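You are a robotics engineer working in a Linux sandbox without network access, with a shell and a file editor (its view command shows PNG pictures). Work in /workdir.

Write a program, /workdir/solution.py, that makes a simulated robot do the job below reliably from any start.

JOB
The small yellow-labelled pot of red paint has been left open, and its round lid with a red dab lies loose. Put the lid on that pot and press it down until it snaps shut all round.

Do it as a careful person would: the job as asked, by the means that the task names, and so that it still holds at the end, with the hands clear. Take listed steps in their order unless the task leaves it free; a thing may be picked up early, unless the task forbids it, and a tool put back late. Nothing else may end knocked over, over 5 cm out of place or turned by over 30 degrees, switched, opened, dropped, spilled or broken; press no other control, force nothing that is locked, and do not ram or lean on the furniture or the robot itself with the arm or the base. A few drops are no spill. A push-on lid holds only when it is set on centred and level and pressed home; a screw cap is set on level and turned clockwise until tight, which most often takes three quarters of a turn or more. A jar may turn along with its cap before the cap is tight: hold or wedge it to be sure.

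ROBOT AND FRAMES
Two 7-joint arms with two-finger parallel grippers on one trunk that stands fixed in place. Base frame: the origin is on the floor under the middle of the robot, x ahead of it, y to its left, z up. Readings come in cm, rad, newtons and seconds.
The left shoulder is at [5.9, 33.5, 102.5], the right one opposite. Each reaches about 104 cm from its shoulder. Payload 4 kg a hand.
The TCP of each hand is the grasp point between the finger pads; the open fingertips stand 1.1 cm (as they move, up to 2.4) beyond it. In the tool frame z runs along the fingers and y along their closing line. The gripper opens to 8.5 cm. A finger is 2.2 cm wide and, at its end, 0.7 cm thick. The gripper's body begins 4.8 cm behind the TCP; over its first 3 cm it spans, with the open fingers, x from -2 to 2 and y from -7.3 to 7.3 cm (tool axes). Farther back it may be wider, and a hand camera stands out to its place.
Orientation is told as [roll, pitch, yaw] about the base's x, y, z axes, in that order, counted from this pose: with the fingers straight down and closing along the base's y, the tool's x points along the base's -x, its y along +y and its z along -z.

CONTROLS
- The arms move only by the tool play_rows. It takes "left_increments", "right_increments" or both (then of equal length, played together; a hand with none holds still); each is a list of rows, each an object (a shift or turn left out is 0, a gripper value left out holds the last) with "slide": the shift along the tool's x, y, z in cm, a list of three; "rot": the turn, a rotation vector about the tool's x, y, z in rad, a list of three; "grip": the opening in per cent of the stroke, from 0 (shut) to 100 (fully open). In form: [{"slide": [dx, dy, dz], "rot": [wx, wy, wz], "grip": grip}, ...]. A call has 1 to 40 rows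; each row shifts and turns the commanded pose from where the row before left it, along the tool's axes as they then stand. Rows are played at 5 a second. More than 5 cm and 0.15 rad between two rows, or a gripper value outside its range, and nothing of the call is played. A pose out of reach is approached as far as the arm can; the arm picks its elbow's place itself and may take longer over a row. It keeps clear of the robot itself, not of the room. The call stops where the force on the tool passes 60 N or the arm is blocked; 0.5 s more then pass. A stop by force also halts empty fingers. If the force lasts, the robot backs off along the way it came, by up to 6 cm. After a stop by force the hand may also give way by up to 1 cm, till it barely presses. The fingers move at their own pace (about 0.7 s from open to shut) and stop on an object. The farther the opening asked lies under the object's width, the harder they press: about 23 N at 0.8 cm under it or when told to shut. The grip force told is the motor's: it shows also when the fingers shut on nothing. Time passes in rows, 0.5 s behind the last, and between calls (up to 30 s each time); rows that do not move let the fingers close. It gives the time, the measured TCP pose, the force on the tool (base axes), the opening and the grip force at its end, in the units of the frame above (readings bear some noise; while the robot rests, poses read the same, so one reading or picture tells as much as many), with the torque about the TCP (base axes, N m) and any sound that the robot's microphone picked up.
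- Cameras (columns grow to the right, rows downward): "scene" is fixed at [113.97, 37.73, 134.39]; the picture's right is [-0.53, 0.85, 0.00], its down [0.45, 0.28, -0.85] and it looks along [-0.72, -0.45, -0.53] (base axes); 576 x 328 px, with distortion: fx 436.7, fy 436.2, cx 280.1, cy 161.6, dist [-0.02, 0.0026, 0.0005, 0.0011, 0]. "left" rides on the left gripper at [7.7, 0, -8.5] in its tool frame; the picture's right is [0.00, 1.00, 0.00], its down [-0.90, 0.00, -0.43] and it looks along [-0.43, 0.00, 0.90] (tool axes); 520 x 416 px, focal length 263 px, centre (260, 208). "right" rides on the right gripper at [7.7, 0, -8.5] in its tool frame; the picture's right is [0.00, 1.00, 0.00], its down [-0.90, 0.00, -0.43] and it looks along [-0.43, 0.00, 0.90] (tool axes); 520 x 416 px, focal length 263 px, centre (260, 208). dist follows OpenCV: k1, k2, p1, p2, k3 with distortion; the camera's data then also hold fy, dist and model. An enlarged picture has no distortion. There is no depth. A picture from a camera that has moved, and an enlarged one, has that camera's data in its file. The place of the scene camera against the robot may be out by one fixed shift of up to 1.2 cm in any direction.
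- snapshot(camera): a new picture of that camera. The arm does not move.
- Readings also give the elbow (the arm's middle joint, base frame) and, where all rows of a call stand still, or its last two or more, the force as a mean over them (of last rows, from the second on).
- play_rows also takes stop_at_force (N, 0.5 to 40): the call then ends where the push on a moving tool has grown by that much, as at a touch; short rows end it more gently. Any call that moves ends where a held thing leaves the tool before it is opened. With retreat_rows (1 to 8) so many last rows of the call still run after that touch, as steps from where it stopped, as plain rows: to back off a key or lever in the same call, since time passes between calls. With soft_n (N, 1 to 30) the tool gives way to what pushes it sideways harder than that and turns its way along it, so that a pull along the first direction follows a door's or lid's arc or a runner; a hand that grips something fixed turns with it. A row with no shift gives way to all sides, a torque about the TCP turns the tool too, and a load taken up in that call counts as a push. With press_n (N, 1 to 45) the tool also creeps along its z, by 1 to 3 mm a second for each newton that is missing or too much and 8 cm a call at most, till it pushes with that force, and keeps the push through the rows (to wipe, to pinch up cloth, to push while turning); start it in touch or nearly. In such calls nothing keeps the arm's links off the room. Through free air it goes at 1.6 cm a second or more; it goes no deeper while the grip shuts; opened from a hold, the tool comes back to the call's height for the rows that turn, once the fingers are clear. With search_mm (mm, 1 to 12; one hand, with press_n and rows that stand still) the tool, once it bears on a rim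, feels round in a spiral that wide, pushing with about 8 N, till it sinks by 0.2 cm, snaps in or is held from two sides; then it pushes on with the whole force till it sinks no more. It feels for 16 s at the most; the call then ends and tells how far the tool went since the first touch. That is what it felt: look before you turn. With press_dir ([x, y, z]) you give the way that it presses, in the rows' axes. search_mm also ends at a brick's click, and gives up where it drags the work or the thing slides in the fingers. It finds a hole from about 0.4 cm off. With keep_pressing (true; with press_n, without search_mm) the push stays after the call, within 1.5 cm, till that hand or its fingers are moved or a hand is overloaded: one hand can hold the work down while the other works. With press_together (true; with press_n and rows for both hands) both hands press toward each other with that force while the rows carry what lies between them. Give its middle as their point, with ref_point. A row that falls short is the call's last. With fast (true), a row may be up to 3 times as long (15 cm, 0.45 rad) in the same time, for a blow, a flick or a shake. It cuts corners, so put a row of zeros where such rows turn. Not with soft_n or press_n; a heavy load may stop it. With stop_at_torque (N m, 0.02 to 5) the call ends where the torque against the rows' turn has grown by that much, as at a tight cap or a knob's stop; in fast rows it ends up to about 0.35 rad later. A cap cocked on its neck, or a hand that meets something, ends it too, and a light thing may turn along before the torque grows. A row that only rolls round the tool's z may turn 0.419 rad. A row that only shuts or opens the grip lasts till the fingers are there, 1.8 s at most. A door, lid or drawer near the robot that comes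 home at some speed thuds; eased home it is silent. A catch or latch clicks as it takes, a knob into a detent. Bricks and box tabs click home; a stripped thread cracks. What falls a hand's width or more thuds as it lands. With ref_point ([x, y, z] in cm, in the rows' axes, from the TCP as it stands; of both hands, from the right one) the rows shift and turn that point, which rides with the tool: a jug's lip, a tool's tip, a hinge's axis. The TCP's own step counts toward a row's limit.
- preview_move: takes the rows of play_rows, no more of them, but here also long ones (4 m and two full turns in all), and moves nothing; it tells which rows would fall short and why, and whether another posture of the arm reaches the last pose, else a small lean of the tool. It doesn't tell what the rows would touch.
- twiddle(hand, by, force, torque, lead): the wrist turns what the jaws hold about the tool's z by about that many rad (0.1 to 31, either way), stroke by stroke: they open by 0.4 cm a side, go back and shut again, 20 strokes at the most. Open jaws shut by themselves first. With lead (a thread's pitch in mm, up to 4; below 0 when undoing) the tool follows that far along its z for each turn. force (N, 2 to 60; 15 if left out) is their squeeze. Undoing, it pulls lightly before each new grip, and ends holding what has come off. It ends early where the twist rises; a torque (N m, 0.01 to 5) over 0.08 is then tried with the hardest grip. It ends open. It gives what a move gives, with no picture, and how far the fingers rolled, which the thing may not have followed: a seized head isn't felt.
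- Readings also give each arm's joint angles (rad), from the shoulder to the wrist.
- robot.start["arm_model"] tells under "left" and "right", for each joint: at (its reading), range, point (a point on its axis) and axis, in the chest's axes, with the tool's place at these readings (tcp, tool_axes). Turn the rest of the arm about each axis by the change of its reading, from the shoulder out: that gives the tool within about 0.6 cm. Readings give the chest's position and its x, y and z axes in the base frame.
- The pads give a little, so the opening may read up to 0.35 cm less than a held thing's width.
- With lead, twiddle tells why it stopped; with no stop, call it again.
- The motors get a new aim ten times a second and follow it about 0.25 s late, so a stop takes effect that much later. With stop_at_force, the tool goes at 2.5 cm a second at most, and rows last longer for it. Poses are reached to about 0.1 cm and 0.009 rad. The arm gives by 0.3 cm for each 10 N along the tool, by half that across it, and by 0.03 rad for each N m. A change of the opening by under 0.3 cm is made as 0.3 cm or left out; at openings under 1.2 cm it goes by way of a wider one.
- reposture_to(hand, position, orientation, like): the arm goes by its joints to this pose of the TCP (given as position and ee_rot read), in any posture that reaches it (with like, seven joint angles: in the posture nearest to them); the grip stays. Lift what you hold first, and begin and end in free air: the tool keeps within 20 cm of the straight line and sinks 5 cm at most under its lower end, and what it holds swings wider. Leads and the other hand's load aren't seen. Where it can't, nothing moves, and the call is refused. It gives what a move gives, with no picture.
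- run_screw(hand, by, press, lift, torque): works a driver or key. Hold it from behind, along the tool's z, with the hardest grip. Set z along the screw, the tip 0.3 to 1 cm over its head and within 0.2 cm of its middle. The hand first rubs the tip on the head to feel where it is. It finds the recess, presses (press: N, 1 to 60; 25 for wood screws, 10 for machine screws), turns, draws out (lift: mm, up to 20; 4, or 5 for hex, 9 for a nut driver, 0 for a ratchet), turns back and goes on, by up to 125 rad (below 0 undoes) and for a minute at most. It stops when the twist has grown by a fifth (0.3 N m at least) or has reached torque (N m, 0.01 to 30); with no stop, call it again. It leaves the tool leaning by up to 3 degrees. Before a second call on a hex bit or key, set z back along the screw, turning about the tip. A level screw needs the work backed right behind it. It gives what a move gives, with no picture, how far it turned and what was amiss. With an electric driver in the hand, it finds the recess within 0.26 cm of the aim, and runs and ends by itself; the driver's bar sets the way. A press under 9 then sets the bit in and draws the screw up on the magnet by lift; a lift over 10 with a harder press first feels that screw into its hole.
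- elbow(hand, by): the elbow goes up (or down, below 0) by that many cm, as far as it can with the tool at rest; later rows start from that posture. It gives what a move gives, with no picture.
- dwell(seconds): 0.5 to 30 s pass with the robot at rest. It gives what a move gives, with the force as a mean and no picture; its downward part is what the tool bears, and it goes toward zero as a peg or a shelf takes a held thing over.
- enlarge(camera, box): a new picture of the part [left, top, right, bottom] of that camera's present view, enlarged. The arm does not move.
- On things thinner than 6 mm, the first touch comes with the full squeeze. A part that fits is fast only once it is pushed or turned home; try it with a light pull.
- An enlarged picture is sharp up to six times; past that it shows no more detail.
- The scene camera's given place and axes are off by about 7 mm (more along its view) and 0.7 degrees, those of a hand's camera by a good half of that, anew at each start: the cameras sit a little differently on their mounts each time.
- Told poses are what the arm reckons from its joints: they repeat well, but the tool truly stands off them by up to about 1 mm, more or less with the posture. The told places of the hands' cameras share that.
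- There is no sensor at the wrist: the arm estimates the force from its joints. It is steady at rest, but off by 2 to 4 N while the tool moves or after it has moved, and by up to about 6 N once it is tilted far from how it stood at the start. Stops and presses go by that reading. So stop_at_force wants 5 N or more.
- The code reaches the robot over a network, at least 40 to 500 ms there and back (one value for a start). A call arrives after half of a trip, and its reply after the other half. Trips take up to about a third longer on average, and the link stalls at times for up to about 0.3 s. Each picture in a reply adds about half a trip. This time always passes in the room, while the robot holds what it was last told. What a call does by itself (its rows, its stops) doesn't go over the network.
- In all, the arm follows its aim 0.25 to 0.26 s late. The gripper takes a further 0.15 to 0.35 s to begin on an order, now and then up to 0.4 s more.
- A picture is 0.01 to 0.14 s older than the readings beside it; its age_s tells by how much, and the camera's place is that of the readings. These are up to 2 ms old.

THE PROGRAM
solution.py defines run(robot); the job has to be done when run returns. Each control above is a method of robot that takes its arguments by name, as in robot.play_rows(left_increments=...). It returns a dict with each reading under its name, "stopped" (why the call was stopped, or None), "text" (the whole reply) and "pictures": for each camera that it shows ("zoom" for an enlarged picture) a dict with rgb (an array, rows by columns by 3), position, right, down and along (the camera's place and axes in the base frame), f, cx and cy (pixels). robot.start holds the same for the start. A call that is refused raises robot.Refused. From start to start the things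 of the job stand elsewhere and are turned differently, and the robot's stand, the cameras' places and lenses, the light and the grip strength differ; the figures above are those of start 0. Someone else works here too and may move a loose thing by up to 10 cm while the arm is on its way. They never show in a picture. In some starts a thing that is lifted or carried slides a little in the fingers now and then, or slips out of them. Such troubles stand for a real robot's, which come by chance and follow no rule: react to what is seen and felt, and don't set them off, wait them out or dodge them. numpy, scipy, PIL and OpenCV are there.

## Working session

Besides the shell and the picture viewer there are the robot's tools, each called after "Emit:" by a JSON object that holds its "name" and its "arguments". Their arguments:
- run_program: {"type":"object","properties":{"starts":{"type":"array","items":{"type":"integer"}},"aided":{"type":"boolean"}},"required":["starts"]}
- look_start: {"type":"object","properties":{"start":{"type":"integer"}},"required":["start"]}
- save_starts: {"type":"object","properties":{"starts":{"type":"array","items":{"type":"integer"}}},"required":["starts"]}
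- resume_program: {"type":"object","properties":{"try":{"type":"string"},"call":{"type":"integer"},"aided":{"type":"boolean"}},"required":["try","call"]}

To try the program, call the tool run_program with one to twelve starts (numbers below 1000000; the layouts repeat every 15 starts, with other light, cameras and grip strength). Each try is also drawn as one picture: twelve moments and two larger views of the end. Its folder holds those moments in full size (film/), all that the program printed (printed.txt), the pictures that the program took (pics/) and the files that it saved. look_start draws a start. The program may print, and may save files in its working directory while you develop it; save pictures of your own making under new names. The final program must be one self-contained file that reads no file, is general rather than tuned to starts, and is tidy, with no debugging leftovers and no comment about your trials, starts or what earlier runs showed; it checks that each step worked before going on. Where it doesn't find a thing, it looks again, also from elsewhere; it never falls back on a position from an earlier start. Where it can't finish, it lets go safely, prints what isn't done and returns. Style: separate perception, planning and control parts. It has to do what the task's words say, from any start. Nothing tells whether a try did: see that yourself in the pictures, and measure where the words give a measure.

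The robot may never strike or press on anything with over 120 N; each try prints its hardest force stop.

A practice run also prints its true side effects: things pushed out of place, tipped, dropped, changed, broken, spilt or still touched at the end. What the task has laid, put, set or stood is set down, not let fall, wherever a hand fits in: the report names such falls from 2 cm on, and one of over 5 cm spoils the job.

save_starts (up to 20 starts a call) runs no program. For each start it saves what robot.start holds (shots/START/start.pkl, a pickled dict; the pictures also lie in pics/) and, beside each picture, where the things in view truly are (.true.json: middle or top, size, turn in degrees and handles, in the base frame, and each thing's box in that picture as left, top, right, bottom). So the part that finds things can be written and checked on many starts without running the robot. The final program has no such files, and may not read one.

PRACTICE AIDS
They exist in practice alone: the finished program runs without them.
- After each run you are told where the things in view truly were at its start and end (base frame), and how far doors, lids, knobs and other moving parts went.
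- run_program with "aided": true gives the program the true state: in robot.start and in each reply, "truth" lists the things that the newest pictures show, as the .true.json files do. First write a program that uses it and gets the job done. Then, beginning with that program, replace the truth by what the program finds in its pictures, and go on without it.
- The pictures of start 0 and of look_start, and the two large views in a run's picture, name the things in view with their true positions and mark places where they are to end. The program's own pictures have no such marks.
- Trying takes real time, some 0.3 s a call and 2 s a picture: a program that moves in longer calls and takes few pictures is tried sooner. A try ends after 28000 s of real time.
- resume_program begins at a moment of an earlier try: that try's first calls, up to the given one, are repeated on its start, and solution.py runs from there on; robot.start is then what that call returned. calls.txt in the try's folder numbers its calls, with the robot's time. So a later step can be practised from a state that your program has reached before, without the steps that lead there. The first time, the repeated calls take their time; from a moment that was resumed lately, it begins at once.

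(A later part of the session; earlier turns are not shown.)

Emit:
{"name": "run_program", "arguments": {"starts": [500013,511114,522215,533316,544417,555518,566619,577720,588821,599922,611023,622124]}}

```text
start 500013: the program ran to its end; ended at 75 s after 43 calls; force stops 0; side effects: none; picture: runs/040_start500013/film.png
truly, at the start (base frame, cm): red paint pot middle [83.9, -8.5, 80.0], turned 109.0 degrees
truly, at the end (base frame, cm): red paint pot middle [83.9, -8.5, 80.0], turned 109.0 degrees; red paint pot lid middle [83.9, -8.5, 83.0], turned -101.0 degrees; folded apron middle [79.0, -33.6, 79.0], turned -90.0 degrees; plywood board middle [78.3, -32.9, 76.5], turned -93.0 degrees; gift tag middle [78.8, -36.5, 80.8], turned -82.0 degrees
Done: the lid was heard to snap, and sits centred and level on the pot.

start 511114: the program ran to its end; ended at 66 s after 43 calls; force stops 0; side effects: none; picture: runs/040_start511114/film.png
truly, at the start (base frame, cm): red paint pot middle [85.9, -10.1, 80.0], turned -112.0 degrees; gift tag middle [78.8, -36.5, 80.8], turned -82.0 degrees; folded apron middle [79.0, -33.6, 79.0], turned -90.0 degrees; plywood board middle [78.3, -32.9, 76.5], turned -93.0 degrees
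truly, at the end (base frame, cm): red paint pot middle [85.9, -10.2, 80.0], turned -112.0 degrees; red paint pot lid middle [85.9, -10.2, 82.9], turned -102.0 degrees; folded apron middle [79.0, -33.6, 79.0], turned -90.0 degrees; plywood board middle [78.3, -32.9, 76.5], turned -93.0 degrees; gift tag middle [78.8, -36.5, 80.8], turned -82.0 degrees
Done: the lid was heard to snap, and sits centred and level on the pot.

start 522215: the program ran to its end; ended at 71 s after 43 calls; force stops 0; side effects: none; picture: runs/040_start522215/film.png
truly, at the start (base frame, cm): red paint pot middle [76.8, -13.3, 80.0], turned 64.0 degrees; gift tag middle [78.8, -36.5, 80.8], turned -82.0 degrees; folded apron middle [79.0, -33.6, 79.0], turned -90.0 degrees; plywood board middle [78.3, -32.9, 76.5], turned -93.0 degrees
truly, at the end (base frame, cm): red paint pot middle [76.7, -13.3, 80.0], turned 64.0 degrees; red paint pot lid middle [76.7, -13.3, 82.9], turned -103.0 degrees; folded apron middle [79.0, -33.6, 79.0], turned -90.0 degrees; plywood board middle [78.3, -32.9, 76.5], turned -93.0 degrees; gift tag middle [78.8, -36.5, 80.8], turned -82.0 degrees
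Done: the lid was heard to snap, and sits centred and level on the pot.

start 533316: the program ran to its end; ended at 73 s after 43 calls; force stops 0; side effects: none; picture: runs/040_start533316/film.png
truly, at the start (base frame, cm): red paint pot middle [74.6, -10.7, 80.0], turned -76.0 degrees
truly, at the end (base frame, cm): red paint pot middle [74.6, -10.7, 80.0], turned -77.0 degrees; red paint pot lid middle [74.6, -10.7, 82.9], turned -100.0 degrees; folded apron middle [84.0, -28.6, 79.0], turned -90.0 degrees; gift tag middle [83.8, -31.5, 80.8], turned -82.0 degrees; plywood board middle [83.3, -27.9, 76.5], turned -93.0 degrees
Done: the lid was heard to snap, and sits centred and level on the pot.

start 544417: the program ran to its end; ended at 69 s after 46 calls; force stops 0; side effects: none; picture: runs/040_start544417/film.png
truly, at the start (base frame, cm): red paint pot middle [83.2, -12.7, 80.0], turned -69.0 degrees; gift tag middle [73.8, -41.5, 80.8], turned -82.0 degrees; folded apron middle [74.0, -38.6, 79.0], turned -90.0 degrees; red paint pot lid middle [72.0, 2.0, 76.4], turned -90.0 degrees; plywood board middle [73.3, -37.9, 76.5], turned -93.0 degrees
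truly, at the end (base frame, cm): red paint pot middle [83.2, -12.7, 80.0], turned -69.0 degrees; red paint pot lid middle [83.2, -12.7, 82.9], turned -103.0 degrees; folded apron middle [74.0, -38.6, 79.0], turned -90.0 degrees; plywood board middle [73.3, -37.9, 76.5], turned -93.0 degrees; gift tag middle [73.8, -41.5, 80.8], turned -82.0 degrees; flowered beaker middle [94.7, -28.3, 81.1], turned -65.0 degrees; white paint brush middle [97.6, -27.7, 85.9], turned -78.0 degrees
Done: the lid was heard to snap, and sits centred and level on the pot.

start 555518: the program ran to its end; ended at 66 s after 43 calls; force stops 0; side effects: none; picture: runs/040_start555518/film.png
truly, at the start (base frame, cm): red paint pot middle [85.6, -15.0, 80.0], turned -165.0 degrees; folded apron middle [84.0, -38.6, 79.0], turned -90.0 degrees; gift tag middle [83.8, -41.5, 80.8], turned -82.0 degrees
truly, at the end (base frame, cm): red paint pot middle [85.6, -15.0, 80.0], turned -165.0 degrees; red paint pot lid middle [85.6, -15.0, 82.9], turned -102.0 degrees; folded apron middle [84.0, -38.6, 79.0], turned -90.0 degrees; plywood board middle [83.3, -37.9, 76.5], turned -93.0 degrees
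Done: the lid was heard to snap, and sits centred and level on the pot.

start 566619: the program ran to its end; ended at 75 s after 43 calls; force stops 0; side effects: none; picture: runs/040_start566619/film.png
truly, at the start (base frame, cm): red paint pot middle [76.7, -14.7, 80.0], turned -7.0 degrees; red paint pot lid middle [72.0, 7.0, 76.4], turned -90.0 degrees
truly, at the end (base frame, cm): red paint pot middle [76.7, -14.7, 80.0], turned -7.0 degrees; red paint pot lid middle [76.7, -14.7, 82.9], turned -106.0 degrees; folded apron middle [74.1, -33.6, 79.0], turned -90.0 degrees; plywood board middle [73.3, -32.9, 76.5], turned -93.0 degrees; gift tag middle [73.8, -36.5, 80.8], turned -82.0 degrees; flowered beaker middle [94.7, -23.3, 81.1], turned -65.0 degrees; white paint brush middle [97.6, -22.7, 85.9], turned -78.0 degrees
Done: the lid was heard to snap, and sits centred and level on the pot.

start 577720: the program ran to its end; ended at 66 s after 43 calls; force stops 0; side effects: none; picture: runs/040_start577720/film.png
truly, at the start (base frame, cm): red paint pot middle [85.6, -7.8, 80.0], turned 117.0 degrees; gift tag middle [83.8, -31.5, 80.8], turned -82.0 degrees; folded apron middle [84.0, -28.6, 79.0], turned -90.0 degrees; plywood board middle [83.3, -27.9, 76.5], turned -93.0 degrees
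truly, at the end (base frame, cm): red paint pot middle [85.6, -7.8, 80.0], turned 117.0 degrees; red paint pot lid middle [85.6, -7.8, 82.9], turned -101.0 degrees; folded apron middle [84.0, -28.6, 79.0], turned -90.0 degrees; gift tag middle [83.8, -31.5, 80.8], turned -82.0 degrees; plywood board middle [83.3, -27.9, 76.5], turned -93.0 degrees
Done: the lid was heard to snap, and sits centred and level on the pot.

start 588821: the program ran to its end; ended at 85 s after 43 calls; force stops 0; side effects: none; picture: runs/040_start588821/film.png
truly, at the start (base frame, cm): red paint pot middle [81.8, -15.6, 80.0], turned -59.0 degrees
truly, at the end (base frame, cm): red paint pot middle [81.8, -15.5, 80.0], turned -59.0 degrees; red paint pot lid middle [81.8, -15.5, 82.9], turned -105.0 degrees; folded apron middle [84.0, -33.6, 79.0], turned -90.0 degrees; plywood board middle [83.3, -32.9, 76.5], turned -93.0 degrees; gift tag middle [83.8, -36.5, 80.8], turned -82.0 degrees
Done: the lid was heard to snap, and sits centred and level on the pot.

start 599922: the program ran to its end; ended at 69 s after 43 calls; force stops 0; side effects: none; picture: runs/040_start599922/film.png
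truly, at the start (base frame, cm): red paint pot middle [72.9, -14.6, 80.0], turned -52.0 degrees; gift tag middle [73.8, -36.5, 80.8], turned -82.0 degrees; folded apron middle [74.0, -33.6, 79.0], turned -90.0 degrees; plywood board middle [73.3, -32.9, 76.5], turned -93.0 degrees; red paint pot lid middle [72.0, 7.0, 76.4], turned -90.0 degrees
truly, at the end (base frame, cm): red paint pot middle [72.9, -14.6, 80.0], turned -52.0 degrees; red paint pot lid middle [72.9, -14.6, 82.9], turned -104.0 degrees; folded apron middle [74.0, -33.6, 79.0], turned -90.0 degrees; plywood board middle [73.3, -32.9, 76.5], turned -93.0 degrees; gift tag middle [73.8, -36.5, 80.8], turned -82.0 degrees; flowered beaker middle [94.7, -23.3, 81.1], turned -65.0 degrees; white paint brush middle [97.6, -22.7, 85.9], turned -78.0 degrees
Done: the lid was heard to snap, and sits centred and level on the pot.

start 611023: the program ran to its end; ended at 142 s after 82 calls; force stops 0; side effects: none; picture: runs/040_start611023/film.png
truly, at the start (base frame, cm): red paint pot middle [83.2, -5.9, 80.0], turned 64.0 degrees; red paint pot lid middle [72.0, 12.0, 76.4], turned -90.0 degrees; gift tag middle [73.8, -31.5, 80.8], turned -82.0 degrees; folded apron middle [74.0, -28.6, 79.0], turned -90.0 degrees; plywood board middle [73.3, -27.9, 76.5], turned -93.0 degrees
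truly, at the end (base frame, cm): red paint pot middle [83.3, -5.9, 80.0], turned 64.0 degrees; red paint pot lid middle [83.3, -5.9, 82.9], turned -68.0 degrees; folded apron middle [74.0, -28.6, 79.0], turned -90.0 degrees; gift tag middle [73.8, -31.5, 80.8], turned -82.0 degrees; plywood board middle [73.3, -27.9, 76.5], turned -93.0 degrees; flowered beaker middle [94.7, -18.3, 81.1], turned -65.0 degrees; white paint brush middle [97.6, -17.7, 85.9], turned -78.0 degrees; flowered beaker middle [94.7, -28.8, 81.1], turned -69.0 degrees
Starting over: stopped in row 7 (right hand): the held thing left the tool; the commanded pose is now the measured one.
Starting over: stopped in row 5 (right hand): the held thing left the tool; the commanded pose is now the measured one.
Done: the lid was heard to snap, and sits centred and level on the pot.

start 622124: the program ran to its end; ended at 66 s after 43 calls; force stops 0; side effects: none; picture: runs/040_start622124/film.png
truly, at the start (base frame, cm): red paint pot middle [72.3, -12.9, 80.0], turned -125.0 degrees; gift tag middle [73.8, -36.5, 80.8], turned -82.0 degrees; folded apron middle [74.0, -33.6, 79.0], turned -90.0 degrees; plywood board middle [73.3, -32.9, 76.5], turned -93.0 degrees; red paint pot lid middle [72.0, 7.0, 76.4], turned -90.0 degrees
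truly, at the end (base frame, cm): red paint pot middle [72.3, -12.9, 80.0], turned -125.0 degrees; red paint pot lid middle [72.3, -12.9, 82.9], turned -103.0 degrees; folded apron middle [74.0, -33.6, 79.0], turned -90.0 degrees; plywood board middle [73.3, -32.9, 76.5], turned -93.0 degrees; gift tag middle [73.8, -36.5, 80.8], turned -82.0 degrees; flowered beaker middle [94.7, -23.3, 81.1], turned -65.0 degrees; white paint brush middle [97.6, -22.7, 85.9], turned -78.0 degrees
Done: the lid was heard to snap, and sits centred and level on the pot.
```

View /workdir/runs/040_start611023/film.png

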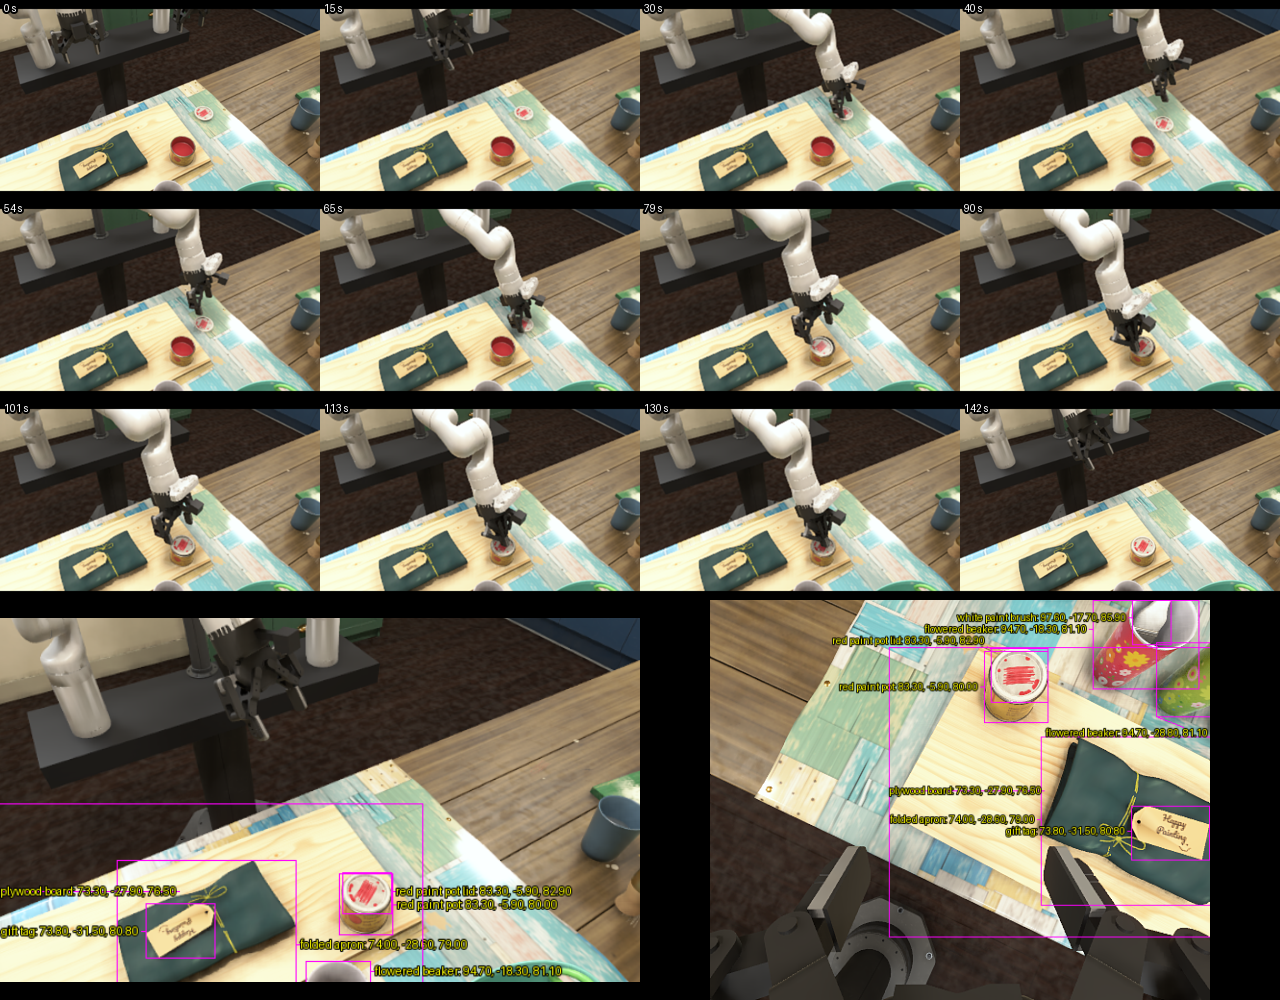

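```bash
cd /workdir; python3 - <<'EOF'
import glob
from PIL import Image
ds=sorted(glob.glob('runs/038_*')+glob.glob('runs/040_*'))
S=Image.new('RGB',(6*260,4*208))
for i,d in enumerate(ds):
    S.paste(Image.open(sorted(glob.glob(d+'/pics/*zoom.png'))[-1]).convert('RGB').resize((260,208),Image.LANCZOS),(i%6*260,i//6*208))
S.save('/tmp/ends.png'); print(len(ds))
EOF
```

```text
24
```

View /tmp/ends.png

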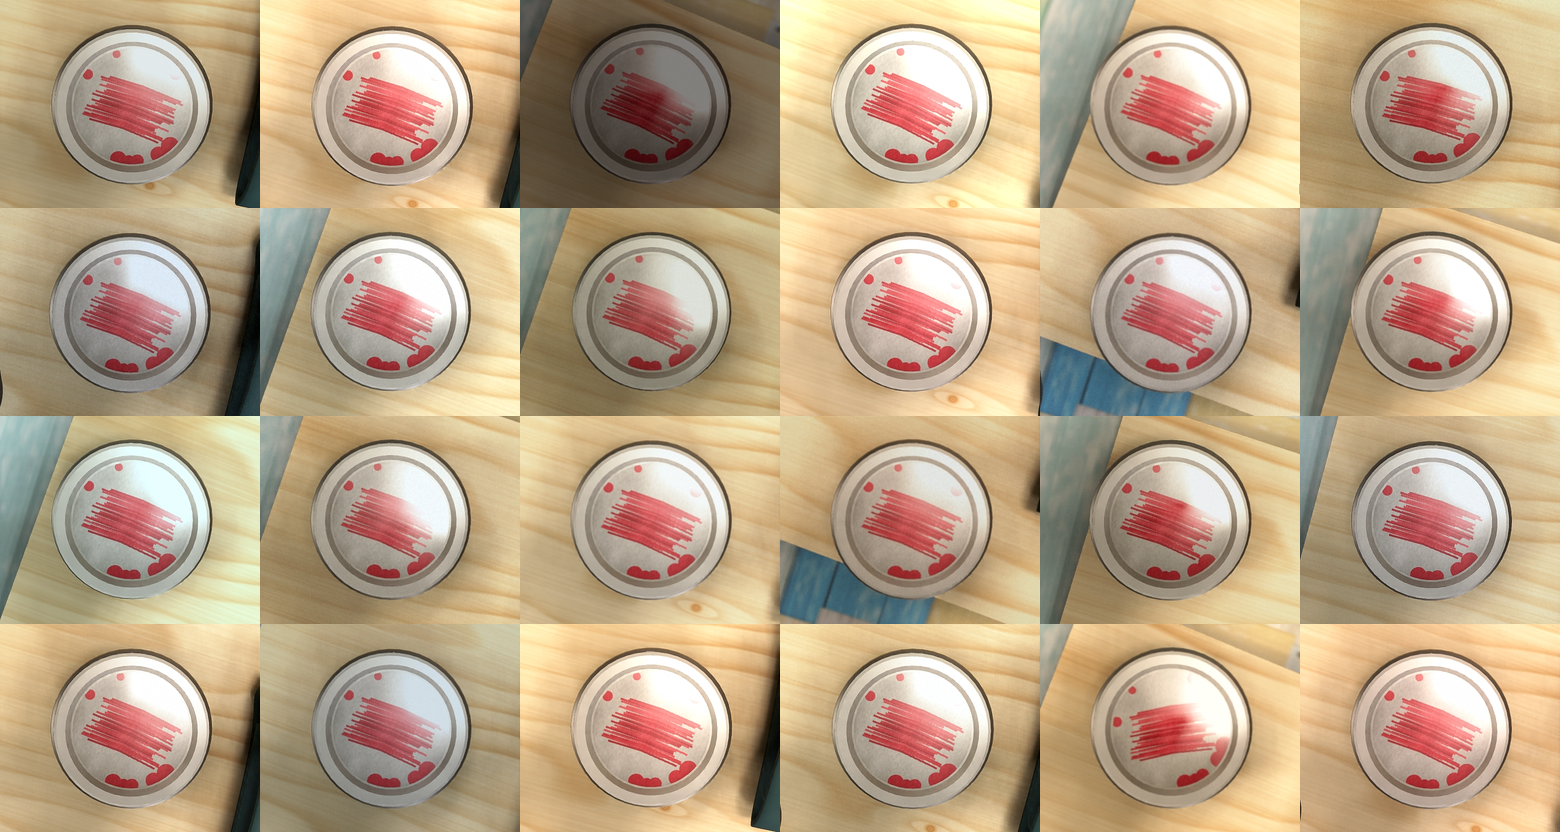

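Emit:
{"name": "run_program", "arguments": {"starts": [700025,713326,726627,739928,753229,766530,779831,793132,806433,819734,833035,846336]}}

```text
start 700025: the program ran to its end; ended at 66 s after 43 calls; force stops 0; side effects: none; picture: runs/041_start700025/film.png
truly, at the start (base frame, cm): red paint pot middle [76.8, -13.3, 80.0], turned 64.0 degrees; red paint pot lid middle [77.0, 7.0, 76.4], turned -90.0 degrees
truly, at the end (base frame, cm): red paint pot middle [76.8, -13.4, 80.0], turned 65.0 degrees; red paint pot lid middle [76.8, -13.4, 82.9], turned -103.0 degrees; folded apron middle [79.0, -33.6, 79.0], turned -90.0 degrees; plywood board middle [78.3, -32.9, 76.5], turned -93.0 degrees; gift tag middle [78.8, -36.5, 80.8], turned -82.0 degrees
Done: the lid was heard to snap, and sits centred and level on the pot.

start 713326: the program ran to its end; ended at 85 s after 47 calls; force stops 0; side effects: none; picture: runs/041_start713326/film.png
truly, at the start (base frame, cm): red paint pot middle [84.9, -17.4, 80.0], turned -103.0 degrees; gift tag middle [78.8, -41.5, 80.8], turned -82.0 degrees; folded apron middle [79.0, -38.6, 79.0], turned -90.0 degrees
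truly, at the end (base frame, cm): red paint pot middle [84.9, -17.4, 80.0], turned -103.0 degrees; red paint pot lid middle [84.9, -17.4, 82.9], turned -106.0 degrees; folded apron middle [79.0, -38.6, 79.0], turned -90.0 degrees; plywood board middle [78.3, -37.9, 76.5], turned -93.0 degrees; gift tag middle [78.8, -41.5, 80.8], turned -82.0 degrees
Done: the lid was heard to snap, and sits centred and level on the pot.

start 726627: the program ran to its end; ended at 82 s after 43 calls; force stops 0; side effects: none; picture: runs/041_start726627/film.png
truly, at the start (base frame, cm): red paint pot middle [72.9, -14.6, 80.0], turned -52.0 degrees
truly, at the end (base frame, cm): red paint pot middle [72.9, -14.6, 80.0], turned -52.0 degrees; red paint pot lid middle [72.9, -14.6, 82.9], turned -103.0 degrees; folded apron middle [74.0, -33.6, 79.0], turned -90.0 degrees; plywood board middle [73.3, -32.9, 76.5], turned -93.0 degrees; gift tag middle [73.8, -36.5, 80.8], turned -82.0 degrees; flowered beaker middle [94.7, -23.3, 81.1], turned -65.0 degrees; white paint brush middle [97.6, -22.7, 85.9], turned -78.0 degrees
Done: the lid was heard to snap, and sits centred and level on the pot.

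start 739928: the program ran to its end; ended at 66 s after 43 calls; force stops 0; side effects: none; picture: runs/041_start739928/film.png
truly, at the start (base frame, cm): red paint pot middle [85.6, -15.0, 80.0], turned -165.0 degrees
truly, at the end (base frame, cm): red paint pot middle [85.6, -14.9, 80.0], turned -165.0 degrees; red paint pot lid middle [85.6, -14.9, 82.9], turned -102.0 degrees; folded apron middle [84.0, -38.6, 79.0], turned -90.0 degrees
Done: the lid was heard to snap, and sits centred and level on the pot.

start 753229: the program ran to its end; ended at 84 s after 43 calls; force stops 0; side effects: none; picture: runs/041_start753229/film.png
truly, at the start (base frame, cm): red paint pot middle [85.9, -10.1, 80.0], turned -112.0 degrees; red paint pot lid middle [77.0, 7.0, 76.4], turned -90.0 degrees; gift tag middle [78.8, -36.5, 80.8], turned -82.0 degrees; folded apron middle [79.0, -33.6, 79.0], turned -90.0 degrees; plywood board middle [78.3, -32.9, 76.5], turned -93.0 degrees
truly, at the end (base frame, cm): red paint pot middle [85.8, -10.1, 80.0], turned -112.0 degrees; red paint pot lid middle [85.8, -10.1, 82.9], turned -102.0 degrees; folded apron middle [79.0, -33.6, 79.0], turned -90.0 degrees; plywood board middle [78.3, -32.9, 76.5], turned -93.0 degrees; gift tag middle [78.8, -36.5, 80.8], turned -82.0 degrees
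Done: the lid was heard to snap, and sits centred and level on the pot.

start 766530: the program ran to its end; ended at 67 s after 43 calls; force stops 0; side effects: none; picture: runs/041_start766530/film.png
truly, at the start (base frame, cm): red paint pot middle [76.5, -7.2, 80.0], turned -111.0 degrees; folded apron middle [74.0, -33.6, 79.0], turned -90.0 degrees; gift tag middle [73.8, -36.5, 80.8], turned -82.0 degrees; plywood board middle [73.3, -32.9, 76.5], turned -93.0 degrees; red paint pot lid middle [72.0, 7.0, 76.4], turned -90.0 degrees
truly, at the end (base frame, cm): red paint pot middle [76.5, -7.3, 80.0], turned -112.0 degrees; red paint pot lid middle [76.5, -7.3, 82.9], turned -97.0 degrees; folded apron middle [74.0, -33.6, 79.0], turned -90.0 degrees; plywood board middle [73.3, -32.9, 76.5], turned -93.0 degrees; gift tag middle [73.8, -36.5, 80.8], turned -82.0 degrees; flowered beaker middle [94.7, -23.3, 81.1], turned -65.0 degrees; white paint brush middle [97.6, -22.7, 85.9], turned -78.0 degrees
Done: the lid was heard to snap, and sits centred and level on the pot.

start 779831: the program ran to its end; ended at 93 s after 57 calls; force stops 0; side effects: none; picture: runs/041_start779831/film.png
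truly, at the start (base frame, cm): red paint pot middle [81.8, -15.6, 80.0], turned -59.0 degrees
truly, at the end (base frame, cm): red paint pot middle [81.7, -15.6, 80.0], turned -59.0 degrees; red paint pot lid middle [81.7, -15.6, 82.9], turned -104.0 degrees; folded apron middle [84.0, -33.6, 79.0], turned -90.0 degrees; plywood board middle [83.3, -32.9, 76.5], turned -93.0 degrees; gift tag middle [83.8, -36.5, 80.8], turned -82.0 degrees
Starting over: stopped in row 5 (right hand): the held thing left the tool; the commanded pose is now the measured one.
Done: the lid was heard to snap, and sits centred and level on the pot.

start 793132: the program ran to its end; ended at 88 s after 58 calls; force stops 0; side effects: none; picture: runs/041_start793132/film.png
truly, at the start (base frame, cm): red paint pot middle [83.2, -12.7, 80.0], turned -69.0 degrees; red paint pot lid middle [72.0, 2.0, 76.4], turned -90.0 degrees; gift tag middle [73.8, -41.5, 80.8], turned -82.0 degrees; folded apron middle [74.0, -38.6, 79.0], turned -90.0 degrees; plywood board middle [73.3, -37.9, 76.5], turned -93.0 degrees
truly, at the end (base frame, cm): red paint pot middle [83.2, -12.6, 80.0], turned -68.0 degrees; red paint pot lid middle [83.2, -12.6, 82.9], turned -100.0 degrees; folded apron middle [74.0, -38.6, 79.0], turned -90.0 degrees; plywood board middle [73.3, -37.9, 76.5], turned -93.0 degrees; gift tag middle [73.8, -41.5, 80.8], turned -82.0 degrees; flowered beaker middle [94.7, -28.3, 81.1], turned -65.0 degrees; white paint brush middle [97.6, -27.7, 85.9], turned -78.0 degrees
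Starting over: stopped in row 7 (right hand): the held thing left the tool; the commanded pose is now the measured one.
Done: the lid was heard to snap, and sits centred and level on the pot.

start 806433: the program ran to its end; ended at 82 s after 47 calls; force stops 0; side effects: none; picture: runs/041_start806433/film.png
truly, at the start (base frame, cm): red paint pot middle [83.9, -8.5, 80.0], turned 109.0 degrees; gift tag middle [78.8, -36.5, 80.8], turned -82.0 degrees; folded apron middle [79.0, -33.6, 79.0], turned -90.0 degrees; red paint pot lid middle [77.0, 7.0, 76.4], turned -90.0 degrees; plywood board middle [78.3, -32.9, 76.5], turned -93.0 degrees
truly, at the end (base frame, cm): red paint pot middle [83.9, -8.5, 80.0], turned 109.0 degrees; red paint pot lid middle [83.9, -8.5, 82.9], turned -100.0 degrees; folded apron middle [79.0, -33.6, 79.0], turned -90.0 degrees; plywood board middle [78.3, -32.9, 76.5], turned -93.0 degrees; gift tag middle [78.8, -36.5, 80.8], turned -82.0 degrees
Done: the lid was heard to snap, and sits centred and level on the pot.

start 819734: the program ran to its end; ended at 69 s after 43 calls; force stops 0; side effects: none; picture: runs/041_start819734/film.png
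truly, at the start (base frame, cm): red paint pot middle [72.3, -12.9, 80.0], turned -125.0 degrees; folded apron middle [74.0, -33.6, 79.0], turned -90.0 degrees; gift tag middle [73.8, -36.5, 80.8], turned -82.0 degrees
truly, at the end (base frame, cm): red paint pot middle [72.3, -12.9, 80.0], turned -125.0 degrees; red paint pot lid middle [72.3, -12.9, 82.9], turned -104.0 degrees; folded apron middle [74.0, -33.6, 79.0], turned -90.0 degrees; plywood board middle [73.3, -32.9, 76.5], turned -93.0 degrees; gift tag middle [73.8, -36.5, 80.8], turned -82.0 degrees; flowered beaker middle [94.7, -23.3, 81.1], turned -65.0 degrees; white paint brush middle [97.6, -22.7, 85.9], turned -78.0 degrees
Done: the lid was heard to snap, and sits centred and level on the pot.

start 833035: the program ran to its end; ended at 88 s after 43 calls; force stops 0; side effects: none; picture: runs/041_start833035/film.png
truly, at the start (base frame, cm): red paint pot middle [85.6, -7.8, 80.0], turned 117.0 degrees; red paint pot lid middle [82.0, 12.0, 76.4], turned -90.0 degrees; gift tag middle [83.8, -31.5, 80.8], turned -82.0 degrees; folded apron middle [84.0, -28.6, 79.0], turned -90.0 degrees; plywood board middle [83.3, -27.9, 76.5], turned -93.0 degrees
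truly, at the end (base frame, cm): red paint pot middle [85.7, -7.8, 80.0], turned 117.0 degrees; red paint pot lid middle [85.7, -7.8, 82.9], turned -99.0 degrees; folded apron middle [84.0, -28.6, 79.0], turned -90.0 degrees; gift tag middle [83.8, -31.5, 80.8], turned -82.0 degrees; plywood board middle [83.3, -27.9, 76.5], turned -93.0 degrees
Done: the lid was heard to snap, and sits centred and level on the pot.

start 846336: the program ran to its end; ended at 74 s after 47 calls; force stops 0; side effects: none; picture: runs/041_start846336/film.png
truly, at the start (base frame, cm): red paint pot middle [74.6, -10.7, 80.0], turned -76.0 degrees; red paint pot lid middle [82.0, 12.0, 76.4], turned -90.0 degrees
truly, at the end (base frame, cm): red paint pot middle [74.6, -10.7, 80.0], turned -77.0 degrees; red paint pot lid middle [74.5, -10.7, 83.0], turned -102.0 degrees; folded apron middle [84.1, -28.6, 79.0], turned -90.0 degrees; gift tag middle [83.8, -31.5, 80.8], turned -82.0 degrees; plywood board middle [83.4, -27.9, 76.5], turned -93.0 degrees
Done: the lid was heard to snap, and sits centred and level on the pot.
```

```bash
cd /workdir; cmp solution.py dev/solution_v3.py && cmp solution.py runs/041_start846336/solution.py && echo "final = tested"; grep -c "^Done" runs/0{38,40,41}_*/printed.txt | grep -c ':1$'; grep -c "left the tool" runs/0{38,40,41}_*/printed.txt | grep -v ':0$'; grep -h "Starting over" runs/0{38,40,41}_*/printed.txt | grep -vc "left the tool"
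```

```text
final = tested
36
runs/038_start321102/printed.txt:1
runs/038_start365506/printed.txt:1
runs/040_start611023/printed.txt:2
runs/041_start779831/printed.txt:1
runs/041_start793132/printed.txt:1
0
```

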